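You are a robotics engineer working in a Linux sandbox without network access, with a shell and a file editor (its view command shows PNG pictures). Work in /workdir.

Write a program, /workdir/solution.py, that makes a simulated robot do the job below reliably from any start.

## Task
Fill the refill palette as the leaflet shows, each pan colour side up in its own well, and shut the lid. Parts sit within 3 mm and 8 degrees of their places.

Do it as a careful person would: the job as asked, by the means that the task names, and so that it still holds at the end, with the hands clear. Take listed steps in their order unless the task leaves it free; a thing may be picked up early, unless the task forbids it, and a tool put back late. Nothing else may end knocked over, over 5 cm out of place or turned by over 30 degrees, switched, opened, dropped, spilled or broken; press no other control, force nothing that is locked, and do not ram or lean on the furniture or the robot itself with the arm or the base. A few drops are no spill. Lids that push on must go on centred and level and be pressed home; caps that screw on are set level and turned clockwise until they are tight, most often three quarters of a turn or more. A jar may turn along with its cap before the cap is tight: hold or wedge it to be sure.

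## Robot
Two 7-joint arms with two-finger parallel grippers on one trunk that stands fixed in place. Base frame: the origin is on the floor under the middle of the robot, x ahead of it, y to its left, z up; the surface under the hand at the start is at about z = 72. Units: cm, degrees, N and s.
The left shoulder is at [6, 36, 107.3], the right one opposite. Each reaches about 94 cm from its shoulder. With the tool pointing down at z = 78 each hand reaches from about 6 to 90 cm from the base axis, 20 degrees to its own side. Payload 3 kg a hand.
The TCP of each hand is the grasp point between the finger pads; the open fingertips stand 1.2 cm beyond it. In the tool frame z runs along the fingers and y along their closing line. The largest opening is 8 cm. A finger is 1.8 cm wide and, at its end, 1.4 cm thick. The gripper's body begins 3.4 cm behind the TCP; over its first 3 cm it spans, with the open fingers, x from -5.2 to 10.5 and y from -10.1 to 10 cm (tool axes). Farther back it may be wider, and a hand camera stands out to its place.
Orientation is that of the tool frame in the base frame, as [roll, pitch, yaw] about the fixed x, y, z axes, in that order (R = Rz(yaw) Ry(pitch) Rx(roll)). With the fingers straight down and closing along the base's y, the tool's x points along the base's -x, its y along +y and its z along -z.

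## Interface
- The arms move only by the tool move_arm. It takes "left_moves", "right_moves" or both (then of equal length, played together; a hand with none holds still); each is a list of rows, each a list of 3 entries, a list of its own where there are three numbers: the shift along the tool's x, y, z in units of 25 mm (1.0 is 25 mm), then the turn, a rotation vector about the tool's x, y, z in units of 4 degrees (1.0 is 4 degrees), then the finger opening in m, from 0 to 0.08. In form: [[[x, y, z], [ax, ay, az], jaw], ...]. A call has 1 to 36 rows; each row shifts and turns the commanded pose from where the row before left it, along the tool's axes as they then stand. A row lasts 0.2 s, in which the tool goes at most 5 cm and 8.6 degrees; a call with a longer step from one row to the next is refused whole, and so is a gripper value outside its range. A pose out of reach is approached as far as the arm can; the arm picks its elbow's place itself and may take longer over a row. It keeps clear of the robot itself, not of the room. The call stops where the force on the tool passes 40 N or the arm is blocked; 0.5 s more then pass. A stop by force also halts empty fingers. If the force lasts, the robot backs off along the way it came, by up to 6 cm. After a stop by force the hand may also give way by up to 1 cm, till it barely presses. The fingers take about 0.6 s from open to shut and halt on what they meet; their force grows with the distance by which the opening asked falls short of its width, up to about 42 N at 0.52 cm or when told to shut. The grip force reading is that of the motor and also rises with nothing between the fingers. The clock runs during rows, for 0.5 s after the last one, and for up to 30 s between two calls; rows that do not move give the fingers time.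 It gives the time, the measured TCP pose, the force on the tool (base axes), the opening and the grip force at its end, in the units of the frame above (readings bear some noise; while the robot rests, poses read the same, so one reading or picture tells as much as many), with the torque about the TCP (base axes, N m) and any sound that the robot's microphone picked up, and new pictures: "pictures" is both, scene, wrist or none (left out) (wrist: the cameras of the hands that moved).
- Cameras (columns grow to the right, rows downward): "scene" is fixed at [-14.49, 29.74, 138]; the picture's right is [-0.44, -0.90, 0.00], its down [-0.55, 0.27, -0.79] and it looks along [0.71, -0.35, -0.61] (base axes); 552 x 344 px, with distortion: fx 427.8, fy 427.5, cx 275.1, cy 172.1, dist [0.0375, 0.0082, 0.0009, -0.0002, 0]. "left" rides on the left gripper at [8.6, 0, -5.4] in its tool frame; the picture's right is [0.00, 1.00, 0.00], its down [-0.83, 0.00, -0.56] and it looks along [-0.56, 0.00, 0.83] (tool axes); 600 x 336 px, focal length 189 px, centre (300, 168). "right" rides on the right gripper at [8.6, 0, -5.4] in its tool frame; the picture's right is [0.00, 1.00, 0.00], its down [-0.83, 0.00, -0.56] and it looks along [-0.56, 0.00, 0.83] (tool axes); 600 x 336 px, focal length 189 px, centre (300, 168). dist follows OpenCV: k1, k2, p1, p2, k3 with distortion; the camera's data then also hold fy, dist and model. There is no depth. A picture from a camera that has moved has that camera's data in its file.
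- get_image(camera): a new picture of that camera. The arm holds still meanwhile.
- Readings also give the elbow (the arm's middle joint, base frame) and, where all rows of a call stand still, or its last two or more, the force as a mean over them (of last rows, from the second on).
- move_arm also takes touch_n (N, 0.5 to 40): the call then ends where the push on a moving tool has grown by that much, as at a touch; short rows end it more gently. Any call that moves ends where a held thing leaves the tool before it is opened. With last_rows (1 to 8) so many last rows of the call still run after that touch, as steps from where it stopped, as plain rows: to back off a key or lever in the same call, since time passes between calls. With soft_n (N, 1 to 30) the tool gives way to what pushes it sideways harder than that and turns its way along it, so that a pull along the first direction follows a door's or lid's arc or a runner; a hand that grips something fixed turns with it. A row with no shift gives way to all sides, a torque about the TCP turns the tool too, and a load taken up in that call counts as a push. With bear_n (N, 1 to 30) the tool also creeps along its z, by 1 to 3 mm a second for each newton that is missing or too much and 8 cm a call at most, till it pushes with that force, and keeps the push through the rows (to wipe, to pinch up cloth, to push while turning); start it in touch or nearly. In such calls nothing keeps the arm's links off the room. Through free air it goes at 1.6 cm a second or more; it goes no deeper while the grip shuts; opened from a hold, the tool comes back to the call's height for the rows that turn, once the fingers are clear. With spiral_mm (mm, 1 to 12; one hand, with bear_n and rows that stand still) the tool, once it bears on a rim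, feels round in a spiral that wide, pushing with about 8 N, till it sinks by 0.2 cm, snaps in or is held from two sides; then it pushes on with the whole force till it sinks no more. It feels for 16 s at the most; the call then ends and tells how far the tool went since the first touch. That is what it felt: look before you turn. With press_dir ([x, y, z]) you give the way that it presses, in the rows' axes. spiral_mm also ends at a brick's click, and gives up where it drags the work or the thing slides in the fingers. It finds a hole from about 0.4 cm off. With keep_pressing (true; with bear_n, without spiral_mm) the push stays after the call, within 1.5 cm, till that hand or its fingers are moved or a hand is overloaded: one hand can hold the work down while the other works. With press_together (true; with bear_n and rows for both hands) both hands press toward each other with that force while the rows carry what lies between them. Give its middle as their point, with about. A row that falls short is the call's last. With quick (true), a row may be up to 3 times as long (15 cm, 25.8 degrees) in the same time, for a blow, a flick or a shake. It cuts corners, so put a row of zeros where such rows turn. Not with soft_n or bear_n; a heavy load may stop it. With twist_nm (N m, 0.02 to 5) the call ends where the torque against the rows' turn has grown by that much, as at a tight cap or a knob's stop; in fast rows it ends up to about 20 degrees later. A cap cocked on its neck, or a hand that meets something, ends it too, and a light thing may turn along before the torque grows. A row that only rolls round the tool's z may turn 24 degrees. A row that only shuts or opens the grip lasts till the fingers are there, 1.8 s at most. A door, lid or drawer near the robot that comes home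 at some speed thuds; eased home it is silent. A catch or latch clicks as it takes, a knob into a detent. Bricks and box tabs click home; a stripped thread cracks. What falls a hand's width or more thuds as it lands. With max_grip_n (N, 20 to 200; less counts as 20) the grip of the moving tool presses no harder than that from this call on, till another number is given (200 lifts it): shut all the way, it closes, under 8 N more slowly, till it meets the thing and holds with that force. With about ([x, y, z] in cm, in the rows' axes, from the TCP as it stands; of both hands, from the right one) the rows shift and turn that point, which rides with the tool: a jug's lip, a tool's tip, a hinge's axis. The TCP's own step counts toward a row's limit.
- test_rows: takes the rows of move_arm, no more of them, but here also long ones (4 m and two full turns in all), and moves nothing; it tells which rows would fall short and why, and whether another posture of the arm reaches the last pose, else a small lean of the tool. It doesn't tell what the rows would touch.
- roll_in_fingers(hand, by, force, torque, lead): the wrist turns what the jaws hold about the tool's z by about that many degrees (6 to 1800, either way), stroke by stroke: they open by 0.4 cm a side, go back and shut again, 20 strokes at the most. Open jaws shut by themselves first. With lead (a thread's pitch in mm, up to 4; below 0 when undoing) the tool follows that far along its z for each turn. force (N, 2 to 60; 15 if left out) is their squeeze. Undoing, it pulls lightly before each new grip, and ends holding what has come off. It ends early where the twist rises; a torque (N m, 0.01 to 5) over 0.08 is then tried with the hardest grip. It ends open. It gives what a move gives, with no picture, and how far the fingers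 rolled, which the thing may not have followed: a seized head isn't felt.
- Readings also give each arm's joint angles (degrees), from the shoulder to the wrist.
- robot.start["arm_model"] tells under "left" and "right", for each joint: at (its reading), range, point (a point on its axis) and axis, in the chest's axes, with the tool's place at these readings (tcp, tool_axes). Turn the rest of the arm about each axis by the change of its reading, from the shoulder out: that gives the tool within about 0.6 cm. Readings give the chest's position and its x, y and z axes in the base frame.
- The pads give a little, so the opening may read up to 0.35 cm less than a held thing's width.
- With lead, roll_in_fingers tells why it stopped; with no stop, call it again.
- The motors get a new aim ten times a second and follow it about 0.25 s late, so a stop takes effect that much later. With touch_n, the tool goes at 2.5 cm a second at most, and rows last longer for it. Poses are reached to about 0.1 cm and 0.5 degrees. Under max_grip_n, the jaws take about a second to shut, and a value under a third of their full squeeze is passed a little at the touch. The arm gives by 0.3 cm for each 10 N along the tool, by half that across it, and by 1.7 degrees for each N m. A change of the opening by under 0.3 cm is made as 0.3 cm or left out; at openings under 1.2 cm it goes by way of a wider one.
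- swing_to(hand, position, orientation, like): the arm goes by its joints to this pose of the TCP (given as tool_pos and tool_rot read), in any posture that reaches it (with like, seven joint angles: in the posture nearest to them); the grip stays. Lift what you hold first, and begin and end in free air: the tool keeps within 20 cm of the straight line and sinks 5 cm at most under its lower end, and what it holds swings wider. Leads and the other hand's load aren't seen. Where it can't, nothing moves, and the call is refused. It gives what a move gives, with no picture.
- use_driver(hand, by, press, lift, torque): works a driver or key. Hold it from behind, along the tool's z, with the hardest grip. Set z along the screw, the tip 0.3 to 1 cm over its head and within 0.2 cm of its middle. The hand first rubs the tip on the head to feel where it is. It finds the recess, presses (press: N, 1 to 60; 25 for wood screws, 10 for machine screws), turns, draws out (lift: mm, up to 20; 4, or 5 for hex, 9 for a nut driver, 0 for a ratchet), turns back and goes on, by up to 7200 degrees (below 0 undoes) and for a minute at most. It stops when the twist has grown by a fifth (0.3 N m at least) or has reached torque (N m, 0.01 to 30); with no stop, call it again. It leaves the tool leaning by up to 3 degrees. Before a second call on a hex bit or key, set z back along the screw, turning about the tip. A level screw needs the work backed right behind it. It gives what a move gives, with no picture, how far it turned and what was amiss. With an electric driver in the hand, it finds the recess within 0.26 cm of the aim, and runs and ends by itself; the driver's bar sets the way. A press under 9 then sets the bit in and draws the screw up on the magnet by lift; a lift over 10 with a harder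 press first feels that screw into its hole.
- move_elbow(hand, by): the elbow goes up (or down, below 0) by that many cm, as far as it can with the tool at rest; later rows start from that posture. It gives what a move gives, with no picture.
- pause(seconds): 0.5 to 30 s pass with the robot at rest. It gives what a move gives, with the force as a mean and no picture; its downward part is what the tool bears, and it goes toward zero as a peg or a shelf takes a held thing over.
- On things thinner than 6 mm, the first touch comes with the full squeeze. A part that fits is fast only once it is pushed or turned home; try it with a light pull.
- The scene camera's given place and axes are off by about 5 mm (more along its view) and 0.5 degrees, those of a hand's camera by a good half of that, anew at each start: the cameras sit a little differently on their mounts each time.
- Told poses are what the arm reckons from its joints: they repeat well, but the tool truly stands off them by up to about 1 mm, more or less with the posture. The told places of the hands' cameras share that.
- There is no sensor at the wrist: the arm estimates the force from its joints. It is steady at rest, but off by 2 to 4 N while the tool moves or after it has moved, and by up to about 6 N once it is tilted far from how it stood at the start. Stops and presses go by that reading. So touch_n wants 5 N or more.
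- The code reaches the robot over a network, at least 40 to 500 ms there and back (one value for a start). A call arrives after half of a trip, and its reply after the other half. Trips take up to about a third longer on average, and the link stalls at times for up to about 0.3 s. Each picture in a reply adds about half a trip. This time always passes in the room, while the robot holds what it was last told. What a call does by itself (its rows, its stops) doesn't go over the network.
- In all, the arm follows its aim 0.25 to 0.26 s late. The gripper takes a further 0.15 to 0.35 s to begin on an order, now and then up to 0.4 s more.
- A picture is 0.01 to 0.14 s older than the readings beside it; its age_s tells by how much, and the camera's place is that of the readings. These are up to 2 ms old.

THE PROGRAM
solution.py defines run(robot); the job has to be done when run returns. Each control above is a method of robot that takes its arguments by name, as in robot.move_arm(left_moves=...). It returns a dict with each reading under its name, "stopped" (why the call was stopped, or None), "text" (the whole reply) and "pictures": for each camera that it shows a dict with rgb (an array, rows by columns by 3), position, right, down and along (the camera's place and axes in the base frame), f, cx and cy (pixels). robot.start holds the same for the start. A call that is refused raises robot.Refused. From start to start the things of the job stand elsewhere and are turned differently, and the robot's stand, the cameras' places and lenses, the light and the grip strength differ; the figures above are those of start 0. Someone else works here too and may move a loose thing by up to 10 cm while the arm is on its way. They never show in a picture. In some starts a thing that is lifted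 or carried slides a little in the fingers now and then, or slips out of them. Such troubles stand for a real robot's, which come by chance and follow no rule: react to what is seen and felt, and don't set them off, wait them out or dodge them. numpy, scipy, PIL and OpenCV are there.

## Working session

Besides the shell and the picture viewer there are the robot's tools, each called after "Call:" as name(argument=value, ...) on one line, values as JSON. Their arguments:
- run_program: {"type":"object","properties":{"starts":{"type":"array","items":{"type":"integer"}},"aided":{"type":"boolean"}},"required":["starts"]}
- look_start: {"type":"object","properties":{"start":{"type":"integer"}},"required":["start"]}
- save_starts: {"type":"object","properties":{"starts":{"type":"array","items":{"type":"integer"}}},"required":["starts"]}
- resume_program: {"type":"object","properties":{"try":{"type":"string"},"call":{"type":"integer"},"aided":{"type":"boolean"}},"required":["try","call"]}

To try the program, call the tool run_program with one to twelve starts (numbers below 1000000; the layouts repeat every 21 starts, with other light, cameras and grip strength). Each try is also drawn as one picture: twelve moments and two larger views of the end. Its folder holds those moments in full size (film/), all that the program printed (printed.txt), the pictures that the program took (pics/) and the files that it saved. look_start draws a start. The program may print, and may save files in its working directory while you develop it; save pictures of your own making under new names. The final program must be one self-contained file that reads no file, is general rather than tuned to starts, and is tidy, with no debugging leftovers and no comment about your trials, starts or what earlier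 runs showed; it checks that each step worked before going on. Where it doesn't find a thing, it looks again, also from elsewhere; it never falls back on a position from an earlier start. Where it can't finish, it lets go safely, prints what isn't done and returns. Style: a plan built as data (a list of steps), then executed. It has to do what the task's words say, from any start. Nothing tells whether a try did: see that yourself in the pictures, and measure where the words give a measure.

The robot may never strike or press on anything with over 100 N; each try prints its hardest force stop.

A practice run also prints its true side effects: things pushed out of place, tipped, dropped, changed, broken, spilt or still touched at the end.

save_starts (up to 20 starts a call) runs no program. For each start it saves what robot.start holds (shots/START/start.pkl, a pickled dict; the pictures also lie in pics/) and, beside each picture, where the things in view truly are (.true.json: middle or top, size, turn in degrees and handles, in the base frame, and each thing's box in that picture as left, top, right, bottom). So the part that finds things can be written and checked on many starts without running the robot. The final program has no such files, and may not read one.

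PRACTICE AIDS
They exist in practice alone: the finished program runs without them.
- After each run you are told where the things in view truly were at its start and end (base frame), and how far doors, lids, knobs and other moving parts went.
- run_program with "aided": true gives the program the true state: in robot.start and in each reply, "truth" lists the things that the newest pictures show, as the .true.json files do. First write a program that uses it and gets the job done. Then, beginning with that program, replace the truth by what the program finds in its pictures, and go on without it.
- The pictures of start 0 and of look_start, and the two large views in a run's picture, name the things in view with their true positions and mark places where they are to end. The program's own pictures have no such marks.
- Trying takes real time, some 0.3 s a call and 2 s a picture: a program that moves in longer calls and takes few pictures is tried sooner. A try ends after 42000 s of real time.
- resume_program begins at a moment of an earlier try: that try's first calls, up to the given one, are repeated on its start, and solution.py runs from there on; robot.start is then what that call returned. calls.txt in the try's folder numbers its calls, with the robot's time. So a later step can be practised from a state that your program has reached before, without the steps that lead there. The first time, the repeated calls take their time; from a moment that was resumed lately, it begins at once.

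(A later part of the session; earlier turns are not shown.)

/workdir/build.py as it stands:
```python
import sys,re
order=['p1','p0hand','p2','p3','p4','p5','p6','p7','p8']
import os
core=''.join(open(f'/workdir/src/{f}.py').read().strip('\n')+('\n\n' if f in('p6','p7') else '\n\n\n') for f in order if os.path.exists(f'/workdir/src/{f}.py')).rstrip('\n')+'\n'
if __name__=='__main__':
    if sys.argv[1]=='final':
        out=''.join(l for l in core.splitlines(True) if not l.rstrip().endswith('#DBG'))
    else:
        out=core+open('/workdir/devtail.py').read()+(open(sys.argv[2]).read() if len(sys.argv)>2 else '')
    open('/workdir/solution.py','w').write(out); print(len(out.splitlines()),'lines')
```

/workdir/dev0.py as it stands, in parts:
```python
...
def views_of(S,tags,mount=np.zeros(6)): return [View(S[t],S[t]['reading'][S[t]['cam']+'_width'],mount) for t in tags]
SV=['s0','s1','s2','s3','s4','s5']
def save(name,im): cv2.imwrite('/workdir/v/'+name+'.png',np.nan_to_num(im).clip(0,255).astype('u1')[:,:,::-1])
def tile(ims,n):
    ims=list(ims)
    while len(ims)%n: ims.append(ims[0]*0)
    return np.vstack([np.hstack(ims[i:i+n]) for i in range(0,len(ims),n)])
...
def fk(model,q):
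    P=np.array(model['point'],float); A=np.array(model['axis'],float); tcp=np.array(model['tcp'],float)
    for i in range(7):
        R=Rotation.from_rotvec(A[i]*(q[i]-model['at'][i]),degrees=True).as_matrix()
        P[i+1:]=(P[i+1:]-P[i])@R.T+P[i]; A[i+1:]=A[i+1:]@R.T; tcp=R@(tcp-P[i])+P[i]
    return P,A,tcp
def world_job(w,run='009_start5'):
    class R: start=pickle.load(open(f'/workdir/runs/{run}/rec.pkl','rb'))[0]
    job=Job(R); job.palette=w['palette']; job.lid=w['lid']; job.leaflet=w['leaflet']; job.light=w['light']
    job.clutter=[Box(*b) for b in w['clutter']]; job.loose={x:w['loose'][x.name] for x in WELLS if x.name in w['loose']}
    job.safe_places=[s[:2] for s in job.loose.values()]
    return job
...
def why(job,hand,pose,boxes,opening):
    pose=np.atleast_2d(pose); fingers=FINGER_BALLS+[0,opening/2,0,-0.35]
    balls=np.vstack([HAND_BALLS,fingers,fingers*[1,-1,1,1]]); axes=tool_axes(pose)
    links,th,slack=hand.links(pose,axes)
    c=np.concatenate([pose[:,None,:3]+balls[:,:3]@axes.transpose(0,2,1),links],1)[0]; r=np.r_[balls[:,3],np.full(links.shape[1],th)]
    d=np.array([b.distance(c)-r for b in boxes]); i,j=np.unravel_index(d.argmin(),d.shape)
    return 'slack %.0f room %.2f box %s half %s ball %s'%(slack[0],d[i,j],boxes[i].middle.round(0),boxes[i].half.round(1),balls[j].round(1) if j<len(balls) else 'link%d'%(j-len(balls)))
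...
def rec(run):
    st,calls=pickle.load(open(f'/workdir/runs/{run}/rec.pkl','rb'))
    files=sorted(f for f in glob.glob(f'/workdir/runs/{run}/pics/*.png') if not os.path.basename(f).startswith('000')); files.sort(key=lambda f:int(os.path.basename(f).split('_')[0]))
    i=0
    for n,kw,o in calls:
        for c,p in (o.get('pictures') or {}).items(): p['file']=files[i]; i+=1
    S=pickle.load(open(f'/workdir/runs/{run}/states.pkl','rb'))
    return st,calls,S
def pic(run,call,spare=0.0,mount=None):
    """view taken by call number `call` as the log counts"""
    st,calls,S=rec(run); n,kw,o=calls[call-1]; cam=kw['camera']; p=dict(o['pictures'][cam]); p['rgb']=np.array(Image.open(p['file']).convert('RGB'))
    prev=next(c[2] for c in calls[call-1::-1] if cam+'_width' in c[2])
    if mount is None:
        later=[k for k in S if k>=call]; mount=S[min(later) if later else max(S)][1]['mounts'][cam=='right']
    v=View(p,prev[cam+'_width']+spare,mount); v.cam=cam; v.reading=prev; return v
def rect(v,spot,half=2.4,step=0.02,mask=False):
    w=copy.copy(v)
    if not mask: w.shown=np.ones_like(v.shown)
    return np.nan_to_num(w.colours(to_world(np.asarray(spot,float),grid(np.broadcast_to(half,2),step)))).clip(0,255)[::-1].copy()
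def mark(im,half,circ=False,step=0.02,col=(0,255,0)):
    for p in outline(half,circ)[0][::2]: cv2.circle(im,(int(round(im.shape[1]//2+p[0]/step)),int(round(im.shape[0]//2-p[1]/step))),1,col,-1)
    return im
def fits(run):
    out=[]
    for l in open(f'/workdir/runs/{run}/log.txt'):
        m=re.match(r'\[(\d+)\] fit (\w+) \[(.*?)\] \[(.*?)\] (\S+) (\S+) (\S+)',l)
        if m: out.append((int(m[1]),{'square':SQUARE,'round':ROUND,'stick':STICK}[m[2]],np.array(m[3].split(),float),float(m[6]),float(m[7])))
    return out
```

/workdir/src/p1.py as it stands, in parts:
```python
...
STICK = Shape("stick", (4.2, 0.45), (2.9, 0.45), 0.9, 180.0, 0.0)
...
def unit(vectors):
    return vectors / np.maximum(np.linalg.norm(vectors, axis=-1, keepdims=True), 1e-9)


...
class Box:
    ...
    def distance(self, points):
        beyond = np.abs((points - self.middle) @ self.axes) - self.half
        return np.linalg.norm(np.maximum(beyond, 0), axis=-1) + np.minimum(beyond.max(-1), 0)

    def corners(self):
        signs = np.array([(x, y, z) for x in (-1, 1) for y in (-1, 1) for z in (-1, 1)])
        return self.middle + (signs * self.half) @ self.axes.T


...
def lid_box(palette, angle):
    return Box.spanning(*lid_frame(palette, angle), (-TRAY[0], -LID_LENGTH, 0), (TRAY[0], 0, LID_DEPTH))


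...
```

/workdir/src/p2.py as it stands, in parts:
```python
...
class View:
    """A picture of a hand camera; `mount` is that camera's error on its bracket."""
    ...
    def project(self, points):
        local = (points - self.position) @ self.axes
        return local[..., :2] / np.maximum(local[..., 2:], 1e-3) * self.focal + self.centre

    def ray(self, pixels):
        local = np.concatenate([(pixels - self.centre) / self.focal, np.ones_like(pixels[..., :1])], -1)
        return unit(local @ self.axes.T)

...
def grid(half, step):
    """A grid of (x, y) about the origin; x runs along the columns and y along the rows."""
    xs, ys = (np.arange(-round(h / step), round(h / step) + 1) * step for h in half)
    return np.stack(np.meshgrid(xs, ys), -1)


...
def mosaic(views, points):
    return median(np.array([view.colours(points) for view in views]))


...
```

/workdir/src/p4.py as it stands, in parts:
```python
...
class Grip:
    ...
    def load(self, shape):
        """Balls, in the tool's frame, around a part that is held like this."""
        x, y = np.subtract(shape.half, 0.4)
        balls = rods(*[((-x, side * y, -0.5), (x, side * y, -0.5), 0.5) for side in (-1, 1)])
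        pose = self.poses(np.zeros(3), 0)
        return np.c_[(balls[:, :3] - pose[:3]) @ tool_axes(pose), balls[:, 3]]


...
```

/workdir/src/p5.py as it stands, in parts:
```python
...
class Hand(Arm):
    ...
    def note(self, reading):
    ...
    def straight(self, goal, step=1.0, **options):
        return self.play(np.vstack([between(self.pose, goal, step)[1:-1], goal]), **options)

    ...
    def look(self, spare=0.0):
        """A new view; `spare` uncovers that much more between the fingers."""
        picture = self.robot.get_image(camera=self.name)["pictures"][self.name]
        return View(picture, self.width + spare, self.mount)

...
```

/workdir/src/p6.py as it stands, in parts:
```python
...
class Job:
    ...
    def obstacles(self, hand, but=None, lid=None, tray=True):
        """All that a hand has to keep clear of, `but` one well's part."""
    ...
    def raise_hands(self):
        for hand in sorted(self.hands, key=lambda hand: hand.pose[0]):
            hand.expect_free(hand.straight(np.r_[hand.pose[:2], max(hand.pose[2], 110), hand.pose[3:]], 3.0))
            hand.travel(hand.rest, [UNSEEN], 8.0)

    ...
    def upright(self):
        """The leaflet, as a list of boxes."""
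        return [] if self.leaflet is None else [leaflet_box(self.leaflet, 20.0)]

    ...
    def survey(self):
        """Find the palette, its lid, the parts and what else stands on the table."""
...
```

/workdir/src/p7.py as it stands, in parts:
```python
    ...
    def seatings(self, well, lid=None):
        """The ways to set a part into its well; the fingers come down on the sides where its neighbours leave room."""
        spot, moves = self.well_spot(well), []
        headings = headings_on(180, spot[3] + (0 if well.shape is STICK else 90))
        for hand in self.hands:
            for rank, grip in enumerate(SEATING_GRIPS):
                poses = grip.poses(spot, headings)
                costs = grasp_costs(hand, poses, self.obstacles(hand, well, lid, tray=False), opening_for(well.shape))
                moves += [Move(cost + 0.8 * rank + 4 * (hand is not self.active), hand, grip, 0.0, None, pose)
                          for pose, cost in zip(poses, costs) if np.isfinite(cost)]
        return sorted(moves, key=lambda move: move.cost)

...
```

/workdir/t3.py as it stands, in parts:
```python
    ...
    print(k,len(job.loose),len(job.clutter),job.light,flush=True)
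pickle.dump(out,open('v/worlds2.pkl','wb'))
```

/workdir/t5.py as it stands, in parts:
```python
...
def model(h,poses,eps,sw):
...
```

```bash
cd /workdir && grep -n "TROUBLE\|STEP\|SEAT\|sits" runs/010_start18/log.txt | awk -F'[][]' '$2>524' | cut -d: -f2- | sed -E 's/ Grip.*//; s/set the //; s/ into its well//' | cut -c1-90 | tr '\n' ';' | cut -c1-3500; echo; python - <<'E'
from dev0 import *
R='010_start18'; F=fits(R); ims=[]
for c,s,spot,q,g in F:
    if s is STICK and len(ims)<15:
        v=pic(R,c); im=mark(rect(v,spot,(5,1.6),0.02),s.face); cv2.putText(im,'%d %s q%.1f g%.2f z%.1f'%(c,v.cam,q,g,spot[2]),(3,14),0,.5,(255,255,255),1); ims.append(im)
save('a',tile(ims,3))
E
```

```text
[567] TROUBLE first applicator it does not go into its well;[573] SEAT first applicator left;[636] TROUBLE first applicator it does not go into its well;[642] SEAT first applicator left;[703] TROUBLE first applicator it does not go into its well;[709] SEAT first applicator left;[772] TROUBLE first applicator it does not go into its well;[778] SEAT first applicator left;[804] sits first applicator (array([-0.1 , -0.11,  0.  ]), 0.1310606355782511);[804] STEP second applicator;[818] TROUBLE second applicator it was not to be seen;[832] TROUBLE second applicator it was not to be seen;[846] TROUBLE second applicator it was not to be seen;[861] TROUBLE second applicator it was not to be seen;[875] TROUBLE second applicator it was not to be seen;[891] TROUBLE second applicator it was not to be seen;[905] TROUBLE second applicator it was not to be seen;[920] TROUBLE second applicator it was not to be seen;[920] STEP highlighter;[920] SEAT highlighter left;[980] TROUBLE highlighter it does not go into its well;[986] SEAT highlighter left;[1045] TROUBLE highlighter it does not go into its well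;[1051] SEAT highlighter left;[1098] TROUBLE highlighter it does not go into its well;[1104] SEAT highlighter left;[1167] TROUBLE highlighter it does not go into its well;[1173] SEAT highlighter left;[1208] TROUBLE highlighter it does not go into its well;[1214] SEAT highlighter left;[1223] TROUBLE highlighter the part slipped out;[1224] TROUBLE highlighter the part slipped out;[1226] SEAT highlighter left;[1235] TROUBLE highlighter the part slipped out;[1235] STEP rose blush;[1235] SEAT rose blush left;[1254] TROUBLE rose blush the left hand was stopped: stopped in row 1 (left hand): the for;[1260] SEAT rose blush left;[1274] TROUBLE rose blush the left hand was stopped: stopped in row 1 (left hand): the for;[1280] SEAT rose blush left;[1339] TROUBLE rose blush it does not go into its well;[1345] SEAT rose blush left;[1404] TROUBLE rose blush it does not go into its well;[1410] SEAT rose blush left;[1469] TROUBLE rose blush it does not go into its well;[1475] SEAT rose blush left;[1524] TROUBLE rose blush it does not go into its well;[1530] SEAT rose blush left;[1580] TROUBLE rose blush it does not go into its well;[1586] SEAT rose blush left;[1605] sits rose blush (array([0.02, 0.04, 0.  ]), 0.0);[1605] STEP peach blush;[1605] SEAT peach blush left;[1609] TROUBLE peach blush it was not where it had been;[1609] SEAT peach blush left;[1667] TROUBLE peach blush it does not go into its well;[1673] SEAT peach blush left;[1689] sits peach blush (array([ 0.06, -0.05,  0.  ]), 0.0);[1689] STEP bronzer;[1689] SEAT bronzer left;[1708] sits bronzer (array([-0.01, -0.02,  0.  ]), 0.0);[1708] STEP take the hands away;
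```

View /workdir/v/a.png

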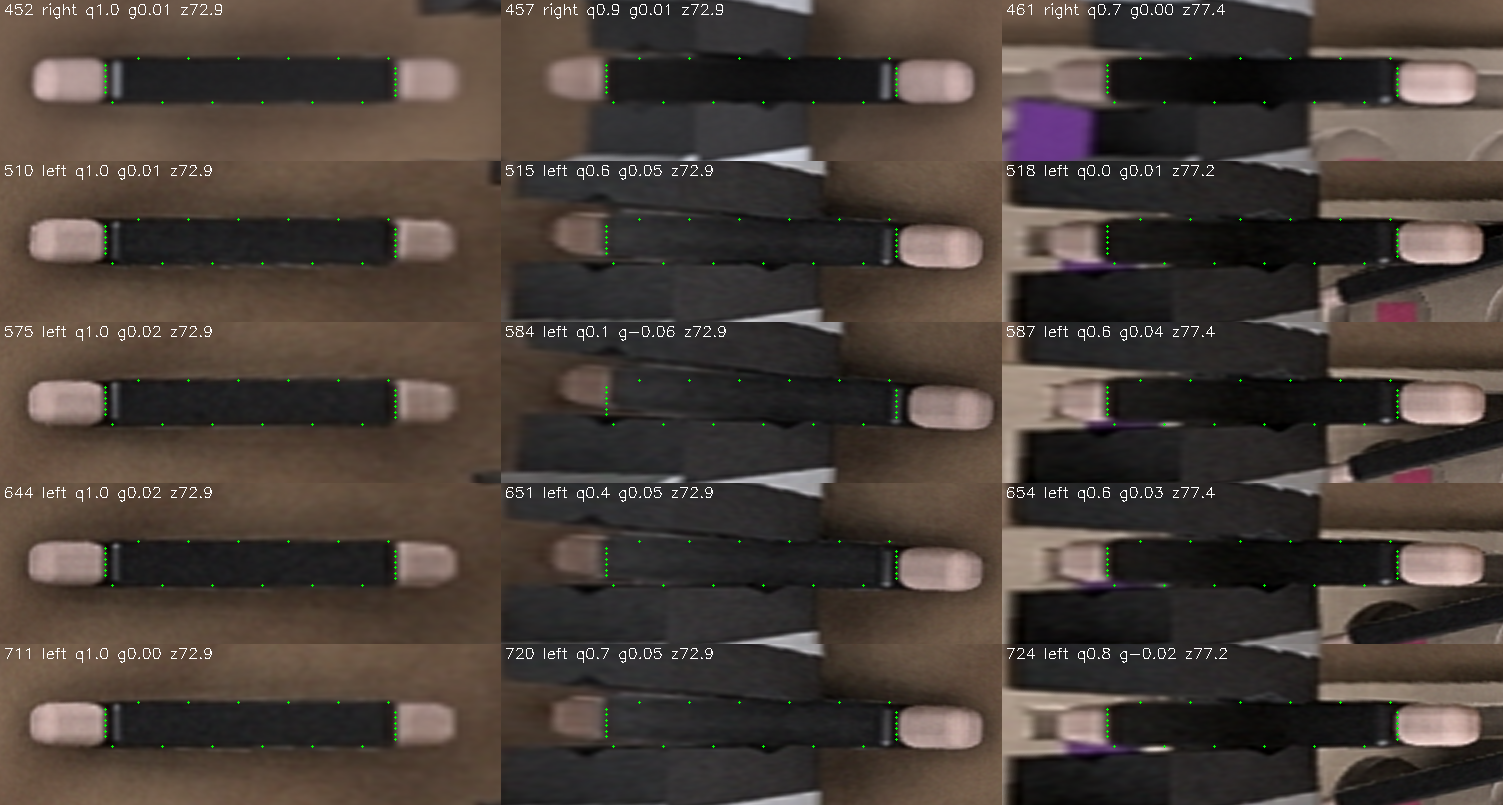

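```bash
cd /workdir && ./lg 010_start18 159 171 'play|way|swivel'; ./lg 010_start18 1219 1235 'play|jaws|held'; ./lg 010_start18 1250 1254 'play'; grep -c swivel\ now runs/010_start18/log.txt; python - <<'E'
from dev0 import *
st,calls,S=rec('010_start18'); s=S[168][1]; job=world_job(s,'010_start18'); print(s['palette'],s['leaflet'],s['lid'])
h=job.hands[1]
for c in (163,164,165,168,170):
    o=calls[c-1][2]; h.note(o); P,A,t=fk(st['arm_model']['right'],o['right_joint angles']); P+=st['chest position']
    pts=np.linspace(P[3],P[4],9)
    print(c,h.pose,'wrist',P[4],'elbow',P[3],'lid',lid_box(job.palette,job.lid).distance(pts).min().round(1),'leaf',job.upright()[0].distance(pts).round(1),why(job,h,h.pose,job.obstacles(h),3.7)[:70])
print(job.upright()[0].corners()[[3,7]])
E
```

```text
[159] play right 10 [66.01 4.02 77.43 340.05 28.2] err [0.01 0.02 -0.03 0.05 0.2] 2.54 [0.7, -0.1, -0.4] t 279.20 sw -12.02 twist 2.48 
[160] play right 4 [66.04 3.92 74.49 340.1 27.7] err [0.04 -0.08 0.03 0.1 -0.3] 2.54 [0.6, -0.8, 0.4] t 280.80 sw -12.39 twist 2.67 
[161] play right 5 [65.96 4.06 73.75 340. 28.2] err [-0.04 0.06 0.09 0. 0.2] 2.54 [0.4, -0.5, 1.7] t 282.60 sw -12.99 twist 2.54 
[163] play right 4 [65.9 4.02 77.35 340. 28.1] err [-0.04 0.04 -0. 0. -0.1] 3.73 [0.0, -0.1, -0.2] t 286.00 sw -11.63 twist 2.95 
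[163] way [[34.0, -35.0, 114.0, 180.0, 0.0]]
[164] play right 27 [42.24 -24.57 104.42 221.65 7.2] err [8.24 10.43 -9.58 41.65 7.2] 8.00 [-0.2, -0.6, -0.9] stopped in row 21 (right hand): the arm was blocked (forearm on something outsid
[164] way [[34.0, -35.0, 114.0, 180.0, 0.0]]
[165] play right 8 [41.44 -25.26 105.1 218.41 6.7] err [7.44 9.74 -8.9 38.41 6.7] 8.00 [0.9, -0.1, 0.4] stopped in row 2 (right hand): the arm was blocked (forearm on something outside) t 29
[165] way [[34.0, -35.0, 114.0, 180.0, 0.0]]
[166] play right 8 [40.76 -25.68 104.97 216.55 7.4] err [6.76 9.32 -9.03 36.55 7.4] 8.00 [1.5, 0.0, 1.2] stopped in row 2 (right hand): the arm was blocked (forearm on something outside) t 2
[166] way [[34.0, -35.0, 114.0, 180.0, 0.0]]
[167] play right 7 [40.31 -26.33 105.37 214.13 7.2] err [6.31 8.67 -8.63 34.13 7.2] 8.00 [1.0, -0.6, 0.6] stopped in row 2 (right hand): the arm was blocked (forearm on something outside) t 
[167] way [[34.0, -35.0, 114.0, 180.0, 0.0]]
[168] play right 7 [39.78 -27. 106.05 211.21 6.7] err [5.78 8. -7.95 31.21 6.7] 8.00 [0.8, 0.0, -0.1] stopped in row 2 (right hand): the arm was blocked (forearm on something outside) t 299.
[168] way [[34.0, -35.0, 114.0, 180.0, 0.0]]
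[169] play right 7 [39.47 -27.2 106.12 210.02 7.] err [5.47 7.8 -7.88 30.02 7.] 8.00 [0.4, -1.6, -0.7] stopped in row 2 (right hand): the arm was blocked t 301.90 sw 5.68 twist 4.53 
[169] way [[34.0, -35.0, 114.0, 180.0, 0.0]]
[170] play right 6 [38.36 -28.77 107.61 204.41 5.3] err [4.36 6.23 -6.39 24.41 5.3] 8.00 [0.2, -0.4, 0.3] stopped in row 3 (right hand): the arm was blocked t 304.00 sw 4.29 twist 3.29 
[170] way [[34.0, -35.0, 114.0, 180.0, 0.0]]
[171] play right 5 [33.94 -34.95 114.04 180. -0.] err [-0.06 0.05 0.04 0. -0.] 8.00 [0.3, 0.2, -1.9] t 305.90 sw 7.43 twist 4.65 
[171] way [[58.8, 19.3, 77.6, 100.0, -8.0]]
[1219] jaws 0.00 3.43 20.20 None [52.58 8.02 73.73 74.7 -0.2]
[1220] jaws 0.00 3.43 19.60 None [52.58 8.02 73.73 74.7 -0.2]
[1220] held [0.04 0.01 0.73 -74.7] [-0.02 -0.03 -0.05 -0. -0.2]
[1221] held now [0.08 0.03 0.73 0.] [0.05 0.03 -0. 0.]
[1222] play left 4 [52.58 8.05 77.53 74.7 -0.2] err [-0.02 0. 0.05 -0. -0.2] 3.43 [-0.1, -0.6, -4.8] t 2171.60 sw 1.04 twist 1.73 
[1223] play left 10 [58.24 3.22 77.69 76.1 0.4] err [-12.21 10.28 -0.44 -3.17 0.4] 1.10 [1.1, -0.8, -3.7] stopped in row 3 (left hand): the held thing left the tool t 2173.40 sw 1.04 twist 1
[1224] play left 4 [52.54 7.99 77.48 74.8 -0.2] err [-0.01 0.03 0. 0.1 -0.2] 0.00 [-0.4, -2.0, -3.9] t 2175.00 sw 1.34 twist 2.33 
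[1225] play left 3 [52.46 7.92 85.72 74.7 0.1] err [-0.08 -0.07 0.06 -0.3 0.1] 8.00 [-0.4, -0.2, -3.9] t 2176.40 sw 1.33 twist 1.74 
[1227] play left 4 [54.99 6.17 77.44 75.2 -0.1] err [0.05 -0.02 -0.04 0.2 -0.1] 4.99 [0.3, -0.7, -3.7] t 2178.90 sw 1.12 twist 1.74 
[1229] play left 3 [54.95 6.14 74.72 75.2 -0.1] err [0.03 0.04 -0.06 0.2 -0.1] 4.69 [-0.5, -0.7, -3.0] t 2181.00 sw 1.26 twist 2.10 
[1230] play left 4 [54.9 6.14 73.81 74.9 0.2] err [-0.02 0.04 0.03 -0.1 0.2] 4.69 [-0.1, -0.2, -3.8] t 2182.60 sw 1.08 twist 2.15 
[1231] jaws 0.00 3.43 18.50 None [54.89 6.11 73.8 74.8 0.2]
[1232] jaws 0.00 3.43 18.50 None [54.89 6.11 73.8 74.8 0.2]
[1232] held [0. 0.03 0.8 -74.8] [-0.03 0.01 0.02 -0.2 0.2]
[1233] held now [0.07 0.03 0.8 0.] [0.07 0.03 0. 0.]
[1234] play left 4 [54.99 6.12 77.47 74.9 0.2] err [0.07 0.02 -0.01 -0.1 0.2] 3.43 [-0.3, 0.2, -4.4] t 2188.40 sw 1.19 twist 2.20 
[1235] play left 9 [59.5 2.25 77.65 76.4 -0.2] err [-10.95 9.31 -0.48 -2.87 -0.2] 1.66 [-1.2, 0.6, -5.0] stopped in row 3 (left hand): the held thing left the tool t 2189.80 sw 1.75 twist 1.
[1250] play left 3 [64.86 -6.12 75.79 79. -0.2] err [0.15 -0.24 0.54 -0.1 -0.2] 3.42 [-2.1, 0.2, 6.2] t 2211.50 sw 2.22 twist 1.70 
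[1251] play left 1 [64.86 -5.95 75.76 79.4 -0.] err [0.15 -0.07 0.51 0.3 -0.] 3.43 [-1.4, -2.3, 11.2] t 2212.50 sw 2.09 twist 1.65 
[1252] play left 1 [64.87 -5.99 75.65 79. -0.2] err [0.16 -0.11 0.4 -0.1 -0.2] 3.45 [0.7, -1.0, 19.5] t 2213.50 sw 2.14 twist 1.67 
[1253] play left 1 [64.86 -5.96 75.64 78.9 0.] err [0.15 -0.08 0.39 -0.2 0.] 3.45 [2.6, -0.9, 23.7] t 2214.50 sw 2.12 twist 1.67 
[1254] play left 1 [64.75 -5.82 75.38 79.1 0.1] err [0.04 0.06 0.13 -0. 0.1] 3.47 [-2.5, 0.7, 0.9] stopped in row 1 (left hand): the force on the tool passed its limit at 65 N (the readings 
15
[ 60.84  -8.29  72.65 169.32] [  49.09  -24.99   72.   -169.96] 111.93211442741833
163 [ 65.9    4.02  77.35 340.    28.1 ] wrist [53.4  -0.78 95.45] elbow [ 27.27 -15.3  120.94] lid 20.4 leaf [36.5 35.6 35.  34.4 33.9 33.3 32.8 32.3 31.7] slack 29 room 3.45 box [66.  4. 72.] half [1.3 1.3 0.5] ball [-0.6 -2.
164 [ 42.24 -24.57 104.42 221.65   7.2 ] wrist [ 36.4  -26.97 126.02] elbow [  2.99 -42.99 139.06] lid 40.7 leaf [49.7 46.2 42.9 39.9 37.3 35.3 33.8 32.8 31.9] slack 39 room 12.69 box [ 52. -41.  80.] half [21. 15. 10.] ball [ 1.2
165 [ 41.44 -25.26 105.1  218.41   6.7 ] wrist [ 35.64 -27.95 126.65] elbow [  1.77 -43.77 138.74] lid 41.7 leaf [50.2 46.6 43.2 40.2 37.6 35.5 33.9 32.9 32.1] slack 37 room 12.79 box [ 52. -41.  80.] half [21. 15. 10.] ball [ 1.2
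168 [ 39.78 -27.   106.05 211.21   6.7 ] wrist [ 33.76 -29.12 127.59] elbow [ -1.61 -42.37 138.42] lid 43.3 leaf [52.  48.3 44.8 41.7 38.8 36.5 34.7 33.5 32.6] slack 32 room 12.73 box [ 52. -41.  80.] half [21. 15. 10.] ball [ 1.2
170 [ 38.36 -28.77 107.61 204.41   5.3 ] wrist [ 31.74 -30.47 129.04] elbow [ -5.18 -40.8  137.61] lid 45.6 leaf [53.7 50.  46.5 43.2 40.3 37.8 35.8 34.4 33.5] slack 28 room 13.44 box [ 52. -41.  80.] half [21. 15. 10.] ball [ 0.6
[[ 72.38 -36.1   97.98]
 [ 31.02 -43.42  97.98]]
```

```bash
cd /workdir && python - <<'E'
from dev0 import *
ims=[]
for k in (18,0,7,14,3,10):
    st=pickle.load(open(f'shots/{k}/start.pkl','rb'))
    p=st['pictures']['right']; v=View(p,8,np.zeros(6)); im=np.array(p['rgb']).copy()
    for y in (-50,):
        for z,col in ((72,(0,255,0)),):
            q=v.project(np.array([(x,y,z) for x in range(20,110,5)],float))
            for a in q: cv2.circle(im,tuple(a.round().astype(int).tolist()),2,col,-1)
    cv2.putText(im,str(k),(5,25),0,1,(255,255,0),2); ims.append(im[:,60:540])
for k in (18,7,3):
    st=pickle.load(open(f'shots/{k}/start.pkl','rb')); ims.append(np.array(st['pictures']['scene']['rgb'])[:336,72:552])
save('a',tile(ims,3))
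E
```

```text
(no output)
```

View /workdir/v/a.png

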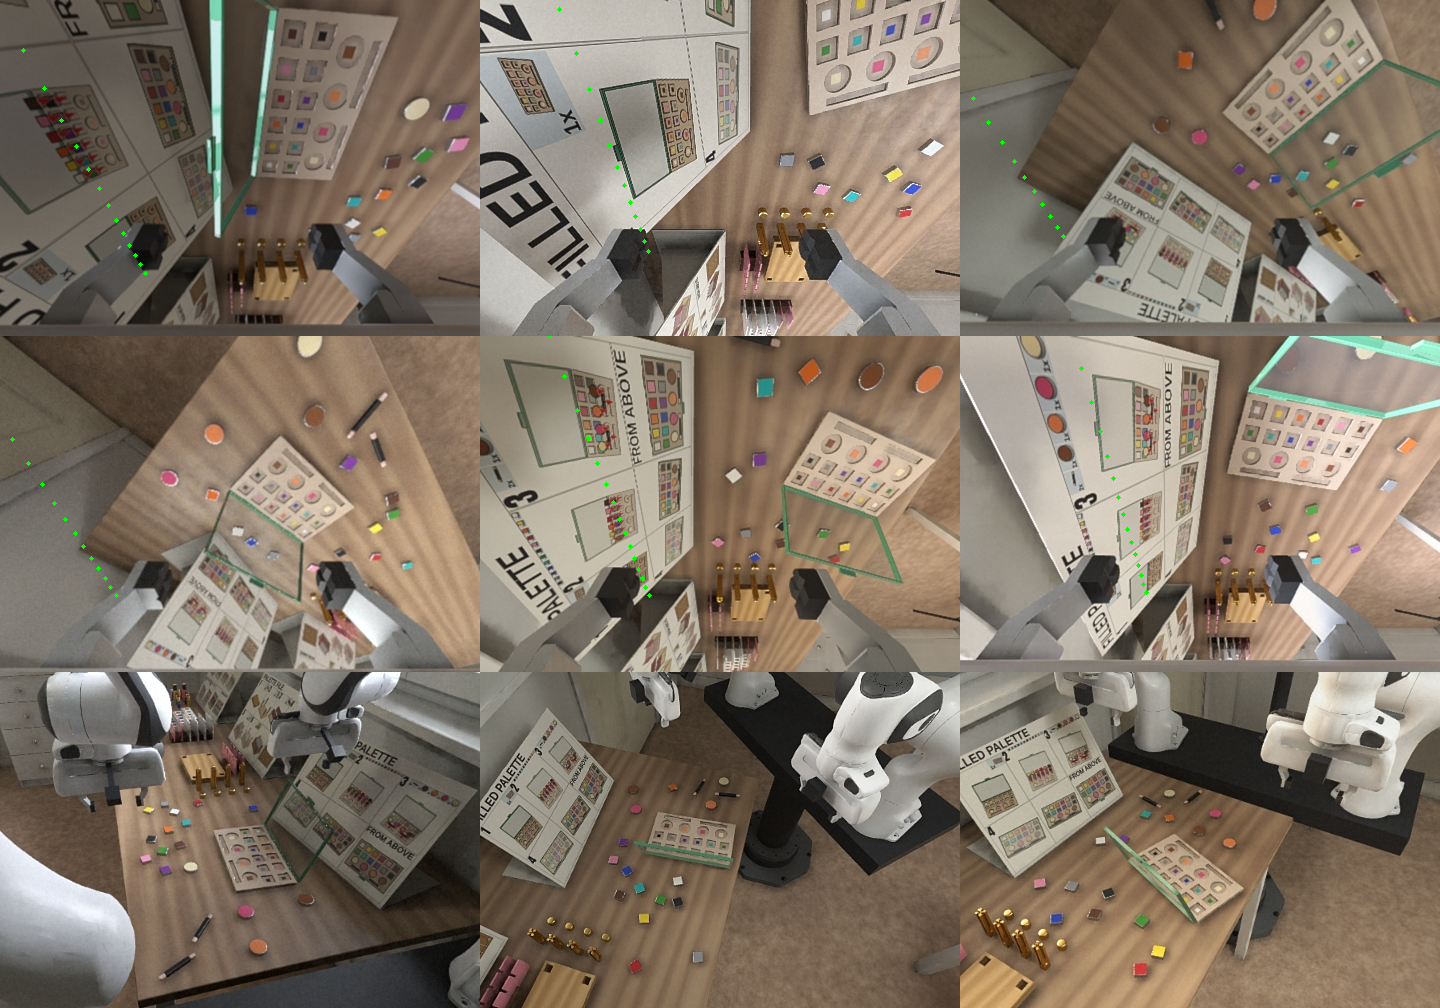

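```bash
cd /workdir && cat > x2.py <<'E'
def _run(robot):
    job=Job(robot); job.raise_hands(); h=job.hands[0]
    for pose in ((50,20,114,70,-30),(50,20,122,70,-60),(34,25,122,90,-60),(65,10,122,50,-60)):
        h.straight(np.array(pose,float),3); h.look()
E
python build.py dev x2.py
```

```text
1561 lines
```

Call:
run_program(starts=[18,3])

```text
start 18: the program ran to its end; ended at 22 s after 12 calls; force stops 0; side effects: none; picture: runs/011_start18/film.png
truly, at the start (base frame, cm): refill palette middle [53.3, -8.5, 72.6], turned 177.0 degrees; white eyeshadow pan middle [79.7, 7.2, 72.5], turned -32.0 degrees; yellow eyeshadow pan middle [82.9, 14.9, 72.5], turned -131.0 degrees; orange eyeshadow pan middle [70.5, 10.7, 72.5], turned -93.0 degrees; red eyeshadow pan middle [83.1, -1.2, 72.5], turned 19.0 degrees; pink eyeshadow pan middle [58.7, 18.9, 72.5], turned 99.0 degrees; brown eyeshadow pan middle [62.5, 9.0, 72.5], turned 103.0 degrees; green eyeshadow pan middle [61.0, 14.0, 72.5], turned 156.0 degrees; teal eyeshadow pan middle [72.6, 5.0, 72.5], turned -180.0 degrees; blue eyeshadow pan middle [75.5, -17.4, 72.5], turned -95.0 degrees; purple eyeshadow pan middle [53.0, 14.5, 72.5], turned -82.0 degrees; grey eyeshadow pan middle [85.2, 9.3, 72.5], turned 80.0 degrees; black eyeshadow pan middle [67.2, 16.2, 72.5], turned 157.0 degrees; highlighter pan middle [52.5, 8.2, 72.5], turned 138.0 degrees; rose blush pan middle [34.5, -0.3, 72.5], turned -66.0 degrees; peach blush pan middle [25.0, 0.4, 72.5], turned 113.0 degrees
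truly, at the end (base frame, cm): refill palette middle [53.3, -8.5, 72.6], turned 177.0 degrees; white eyeshadow pan middle [79.7, 7.2, 72.5], turned -32.0 degrees; yellow eyeshadow pan middle [82.9, 14.9, 72.5], turned -131.0 degrees; orange eyeshadow pan middle [70.5, 10.7, 72.5], turned -93.0 degrees; red eyeshadow pan middle [83.1, -1.2, 72.5], turned 19.0 degrees; pink eyeshadow pan middle [58.7, 18.9, 72.5], turned 99.0 degrees; brown eyeshadow pan middle [62.5, 9.0, 72.5], turned 103.0 degrees; green eyeshadow pan middle [61.0, 14.0, 72.5], turned 156.0 degrees; teal eyeshadow pan middle [72.6, 5.0, 72.5], turned -180.0 degrees; blue eyeshadow pan middle [75.5, -17.4, 72.5], turned -95.0 degrees; purple eyeshadow pan middle [53.0, 14.5, 72.5], turned -82.0 degrees; grey eyeshadow pan middle [85.2, 9.3, 72.5], turned 80.0 degrees; black eyeshadow pan middle [67.2, 16.2, 72.5], turned 157.0 degrees; highlighter pan middle [52.5, 8.2, 72.5], turned 138.0 degrees; rose blush pan middle [34.5, -0.3, 72.5], turned -66.0 degrees; peach blush pan middle [25.0, 0.4, 72.5], turned 113.0 degrees

start 3: the program ran to its end; ended at 22 s after 12 calls; force stops 0; side effects: none; picture: runs/011_start3/film.png
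truly, at the start (base frame, cm): refill palette middle [56.3, 3.7, 72.6], turned -110.0 degrees; white eyeshadow pan middle [57.3, -21.5, 72.5], turned -50.0 degrees; yellow eyeshadow pan middle [78.5, 9.6, 72.5], turned 108.0 degrees; orange eyeshadow pan middle [39.4, -10.4, 72.5], turned -136.0 degrees; red eyeshadow pan middle [83.8, 8.6, 72.5], turned 34.0 degrees; pink eyeshadow pan middle [77.1, -24.9, 72.5], turned -136.0 degrees; brown eyeshadow pan middle [77.5, -7.9, 72.5], turned -71.0 degrees; green eyeshadow pan middle [73.8, 2.4, 72.5], turned -7.0 degrees; teal eyeshadow pan middle [41.5, -17.1, 72.5], turned -176.0 degrees; blue eyeshadow pan middle [82.9, -14.4, 72.5], turned -51.0 degrees; purple eyeshadow pan middle [53.8, -16.5, 72.5], turned -172.0 degrees; grey eyeshadow pan middle [73.8, -17.7, 72.5], turned -77.0 degrees; black eyeshadow pan middle [71.1, -8.8, 72.5], turned -34.0 degrees; highlighter pan middle [29.0, -16.4, 72.5], turned -15.0 degrees; rose blush pan middle [30.8, 0.1, 72.5], turned 22.0 degrees; peach blush pan middle [40.4, 8.8, 72.5], turned -54.0 degrees
truly, at the end (base frame, cm): refill palette middle [56.3, 3.7, 72.6], turned -110.0 degrees; white eyeshadow pan middle [57.3, -21.5, 72.5], turned -50.0 degrees; yellow eyeshadow pan middle [78.5, 9.6, 72.5], turned 108.0 degrees; orange eyeshadow pan middle [39.4, -10.4, 72.5], turned -136.0 degrees; red eyeshadow pan middle [83.8, 8.6, 72.5], turned 34.0 degrees; pink eyeshadow pan middle [77.1, -24.9, 72.5], turned -136.0 degrees; brown eyeshadow pan middle [77.5, -7.9, 72.5], turned -71.0 degrees; green eyeshadow pan middle [73.8, 2.4, 72.5], turned -7.0 degrees; teal eyeshadow pan middle [41.5, -17.1, 72.5], turned -176.0 degrees; blue eyeshadow pan middle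 [82.9, -14.4, 72.5], turned -51.0 degrees; purple eyeshadow pan middle [53.8, -16.5, 72.5], turned -172.0 degrees; grey eyeshadow pan middle [73.8, -17.7, 72.5], turned -77.0 degrees; black eyeshadow pan middle [71.1, -8.8, 72.5], turned -34.0 degrees; highlighter pan middle [29.0, -16.4, 72.5], turned -15.0 degrees; rose blush pan middle [30.8, 0.1, 72.5], turned 22.0 degrees; peach blush pan middle [40.4, 8.8, 72.5], turned -54.0 degrees
```

```bash
cd /workdir && python - <<'E'
from dev0 import *
import dev0
ims=[]
for R in ('011_start18','011_start3'):
    for c in (8,10,12):
        v=pic(R,c,mount=np.zeros(6)); im=v.rgb.copy(); ims.append(im)
save('a',tile([ims[i] for i in (0,3,1,4,2,5)],2))
E
```

```text
(no output)
```

View /workdir/v/a.png

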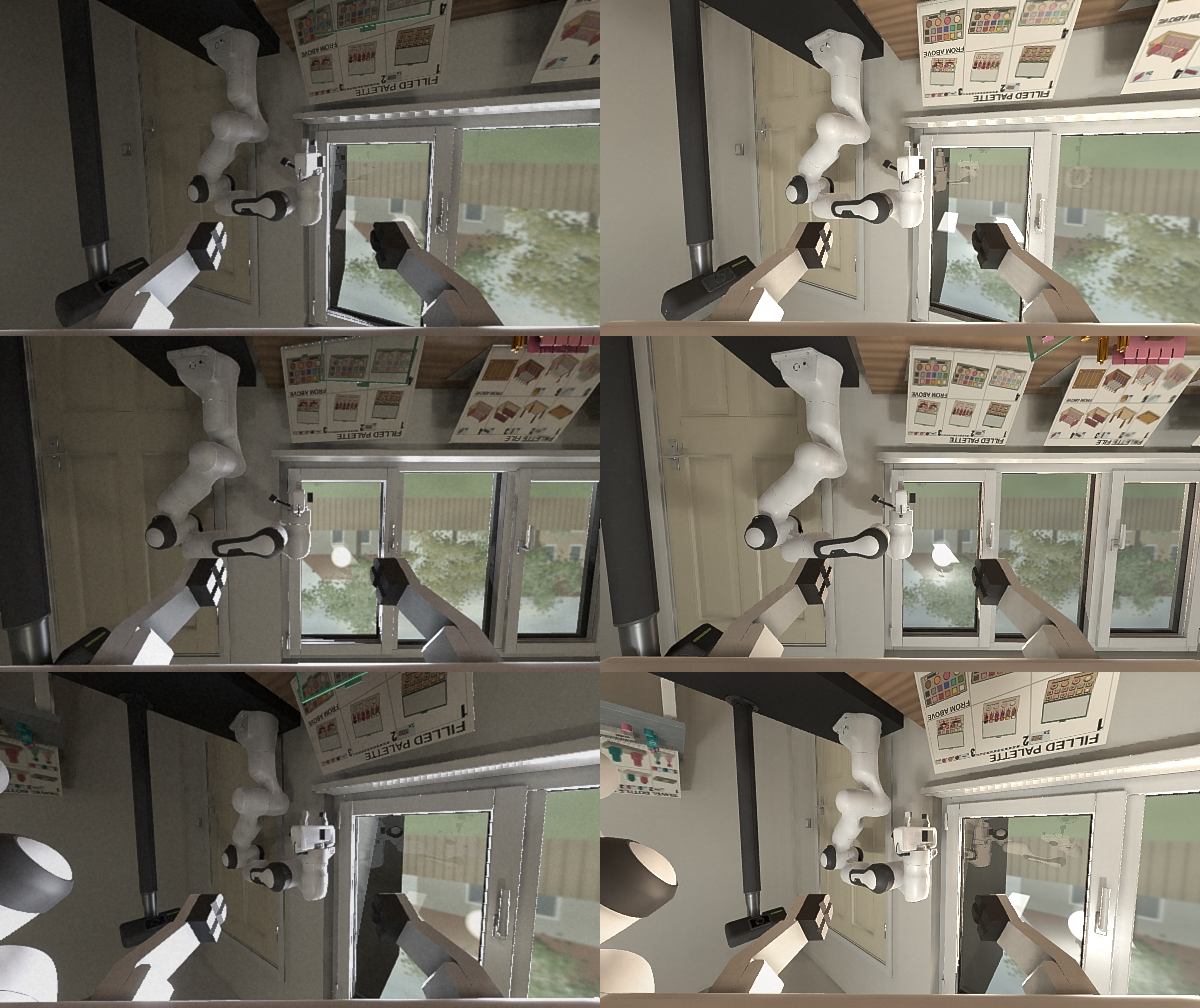

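```bash
cd /workdir && python - <<'E'
from dev0 import *
def tri(R,obs):
    A=np.zeros((3,3));b=np.zeros(3)
    for c,u,w in obs:
        v=pic(R,c,mount=np.zeros(6)); d=v.ray(np.array([u,w],float)); M=np.eye(3)-np.outer(d,d);A+=M;b+=M@v.position
    return np.linalg.solve(A,b).round(0)
print('18 sill',tri('011_start18',[(8,297,120),(10,273,121),(12,312,118)]),'handle',tri('011_start18',[(8,152,125),(10,57,111)]),'win handle',tri('011_start18',[(8,442,213),(10,393,201),(12,503,257)]))
print('3 sill',tri('011_start3',[(8,305,122),(10,279,122),(12,325,119)]),'handle',tri('011_start3',[(8,162,131),(10,73,119)]),'win handle',tri('011_start3',[(8,441,214),(10,391,201),(12,501,240)]))
ims=[]
W=pickle.load(open('v/worlds2.pkl','rb'))
for k in range(20):
    S=survey(k); views=views_of(S,SV); f=grid((55,60),0.5)+(55,-15)
    im=np.nan_to_num(mosaic(views,np.dstack([f,np.full(f.shape[:2],72.)])))[::-1].copy()
    im[int((45+50)/.5),::3]=(0,255,0); cv2.putText(im,str(k),(5,25),0,.8,(255,255,0),2); ims.append(im)
save('a',tile(ims,7))
E
```

```text
18 sill [ 23. -49. 103.] handle [-78. -55.  98.] win handle [ 80. -54. 141.]
3 sill [ 25. -55. 103.] handle [-73. -57. 102.] win handle [ 81. -61. 142.]
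```

View /workdir/v/a.png

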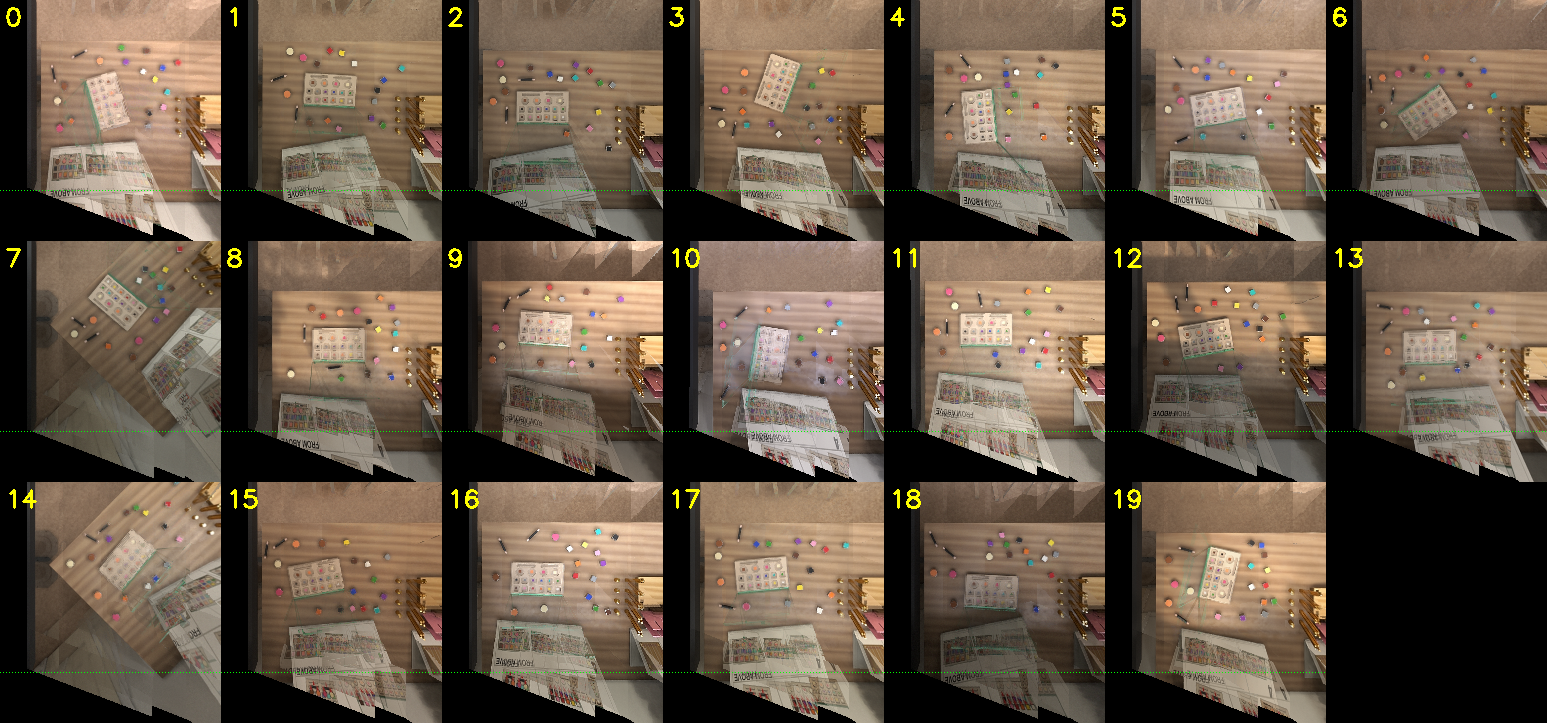

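```bash
cd /workdir && cat > t6.py <<'E'
from dev0 import *
def chain(model,q):
    """batch FK: q (n,7) -> points, axes, tcp, tool axes"""
    n=len(q); P=np.tile(np.array(model['point'],float),(n,1,1)); A=np.tile(unit(np.array(model['axis'],float)),(n,1,1)); t=np.tile(np.array(model['tcp'],float),(n,1))
    P=np.concatenate([P,t[:,None]],1)
    for i in range(7):
        R=Rotation.from_rotvec(A[:,i]*(q[:,i]-model['at'][i])[:,None],degrees=True).as_matrix().transpose(0,2,1)
        P[:,i+1:]=(P[:,i+1:]-P[:,i:i+1])@R+P[:,i:i+1]; A[:,i+1:]=A[:,i+1:]@R
    return P,A
def jac(P,A): return np.concatenate([np.cross(A,P[:,7:]-P[:,:7])/100,A],2).transpose(0,2,1)
def swiv(P,side):
    line=unit(P[:,4]-P[:,0]); up=unit([0,0,1]-line*line[:,2:]); e=P[:,3]-P[:,0]
    return np.degrees(np.arctan2(side*(np.cross(up,line)*e).sum(1),(up*e).sum(1)))
DATA={'left':[],'right':[]}; M={}
for f in sorted(glob.glob('runs/0*/rec.pkl')):
    st,calls=pickle.load(open(f,'rb')); prev=st; M=st['arm_model']
    for n,kw,o in calls:
        if n=='get_image': continue
        if n=='move_arm' and not o['stopped']:
            h='left' if 'left_moves' in kw else 'right'; rows=kw[h+'_moves']
            if len(rows)>=6:
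                R=Rotation.from_euler('xyz',prev[h+'_tool_rot'],degrees=True); tw=[]
                for s,r,j in rows:
                    tw.append(np.r_[R.apply(s)*0.025,R.apply(np.radians(np.array(r)*4))]); R=R*Rotation.from_rotvec(np.array(r)*4,degrees=True)
                T=np.zeros((36,6)); T[:len(tw)]=tw
                if np.abs(T).sum()>0.15: DATA[h].append((prev[h+'_joint angles'],T,len(rows),o[h+'_joint angles']))
        prev=o
DD={h:[np.array(x,float) for x in zip(*d)] for h,d in DATA.items()}
def emu(h,W,k,rest,sub=2):
    q,T,n,q1=DD[h]; q=q.copy()
    for r in range(36):
        on=n>r
        if not on.any(): break
        for _ in range(sub):
            J=jac(*chain(M[h],q[on])); Jw=J*W; G=Jw.transpose(0,2,1)@np.linalg.inv(Jw@J.transpose(0,2,1)+1e-6*np.eye(6))
            z=k*(rest-q[on])/sub
            q[on]+=np.degrees((G@T[on,r][...,None])[...,0])/sub+z-(G@(J@z[...,None]))[...,0]
    s=1 if h=='left' else -1
    return swiv(chain(M[h],q)[0],s)-swiv(chain(M[h],q1)[0],s), swiv(chain(M[h],q1)[0],s)-swiv(chain(M[h],DD[h][0])[0],s)
if __name__=='__main__':
    for h in DD:
        e,d=emu(h,np.ones(7),0,np.zeros(7)); print(h,len(e),'drift',np.percentile(abs(d),[50,90,100]),'plain pinv err',np.percentile(abs(e),[50,90,100]))
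    def res(x): return np.r_[np.concatenate([emu(h,np.exp(np.r_[0,x[:6]]),x[6]/100,np.array([0,x[7]*30,0,130+x[8]*30,0,60+x[9]*30,0]),1)[0] for h in DD]),x*0.3]
    f=least_squares(res,np.zeros(10),loss='soft_l1',max_nfev=12,diff_step=None); print(np.exp(f.x[:6]),f.x[6:],np.percentile(abs(f.fun),[50,90,99,100]))
E
time python t6.py; ./lg 010_start18 0 500 'play right|swivel now' | awk '/play/{for(i=1;i<=NF;i++)if($i=="sw")s=$(i+1); if($4>8)printf "%s(%s %s %s %s) sw%d; ",$1,$5,$6,$7,$8,s} /swivel/{printf "RESET%d; ",$4}'
```

```text
left 364 drift [ 5.74 13.87 79.38] plain pinv err [0.25 0.85 2.14]
right 66 drift [ 6.17 11.24 25.67] plain pinv err [0.24 0.75 1.08]
[1.38 1.04 1.08 1.   0.7  1.06] [ 0.07  3.37 -0.6   5.65] [0.29 0.85 1.57 3.67]
RESET0; RESET0; RESET0; RESET0; [130]([61.98 -9.49 81.57 135.2) sw4; [132]([64.36 -6.25 80.99 209.83) sw15; RESET0; [135]([60.83 -4.19 80.94 270.27) sw12; [137]([56.97 -7.34 80.97 344.83) sw12; [139]([83.19 -1.11 77.29 380.1) sw31; RESET0; [159]([66.01 4.02 77.43 340.05) sw-12; [164]([42.24 -24.57 104.42 221.65) sw-11; RESET0; [266]([75.38 -17.3 77.62 179.96) sw0; [274]([62.72 -9.74 78.29 258.9) sw5; [284]([33.8 -34.89 113.94 179.6) sw-3; RESET0; RESET0; RESET0; [451]([24.9 16.98 77.3 295.1) sw13; [459]([68.12 -3.24 78.07 349.3) sw24; RESET0; [466]([34.1 -35.06 114.1 180.3) sw-8; 
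real	0m4.834s
user	0m4.921s
sys	0m0.052s
```

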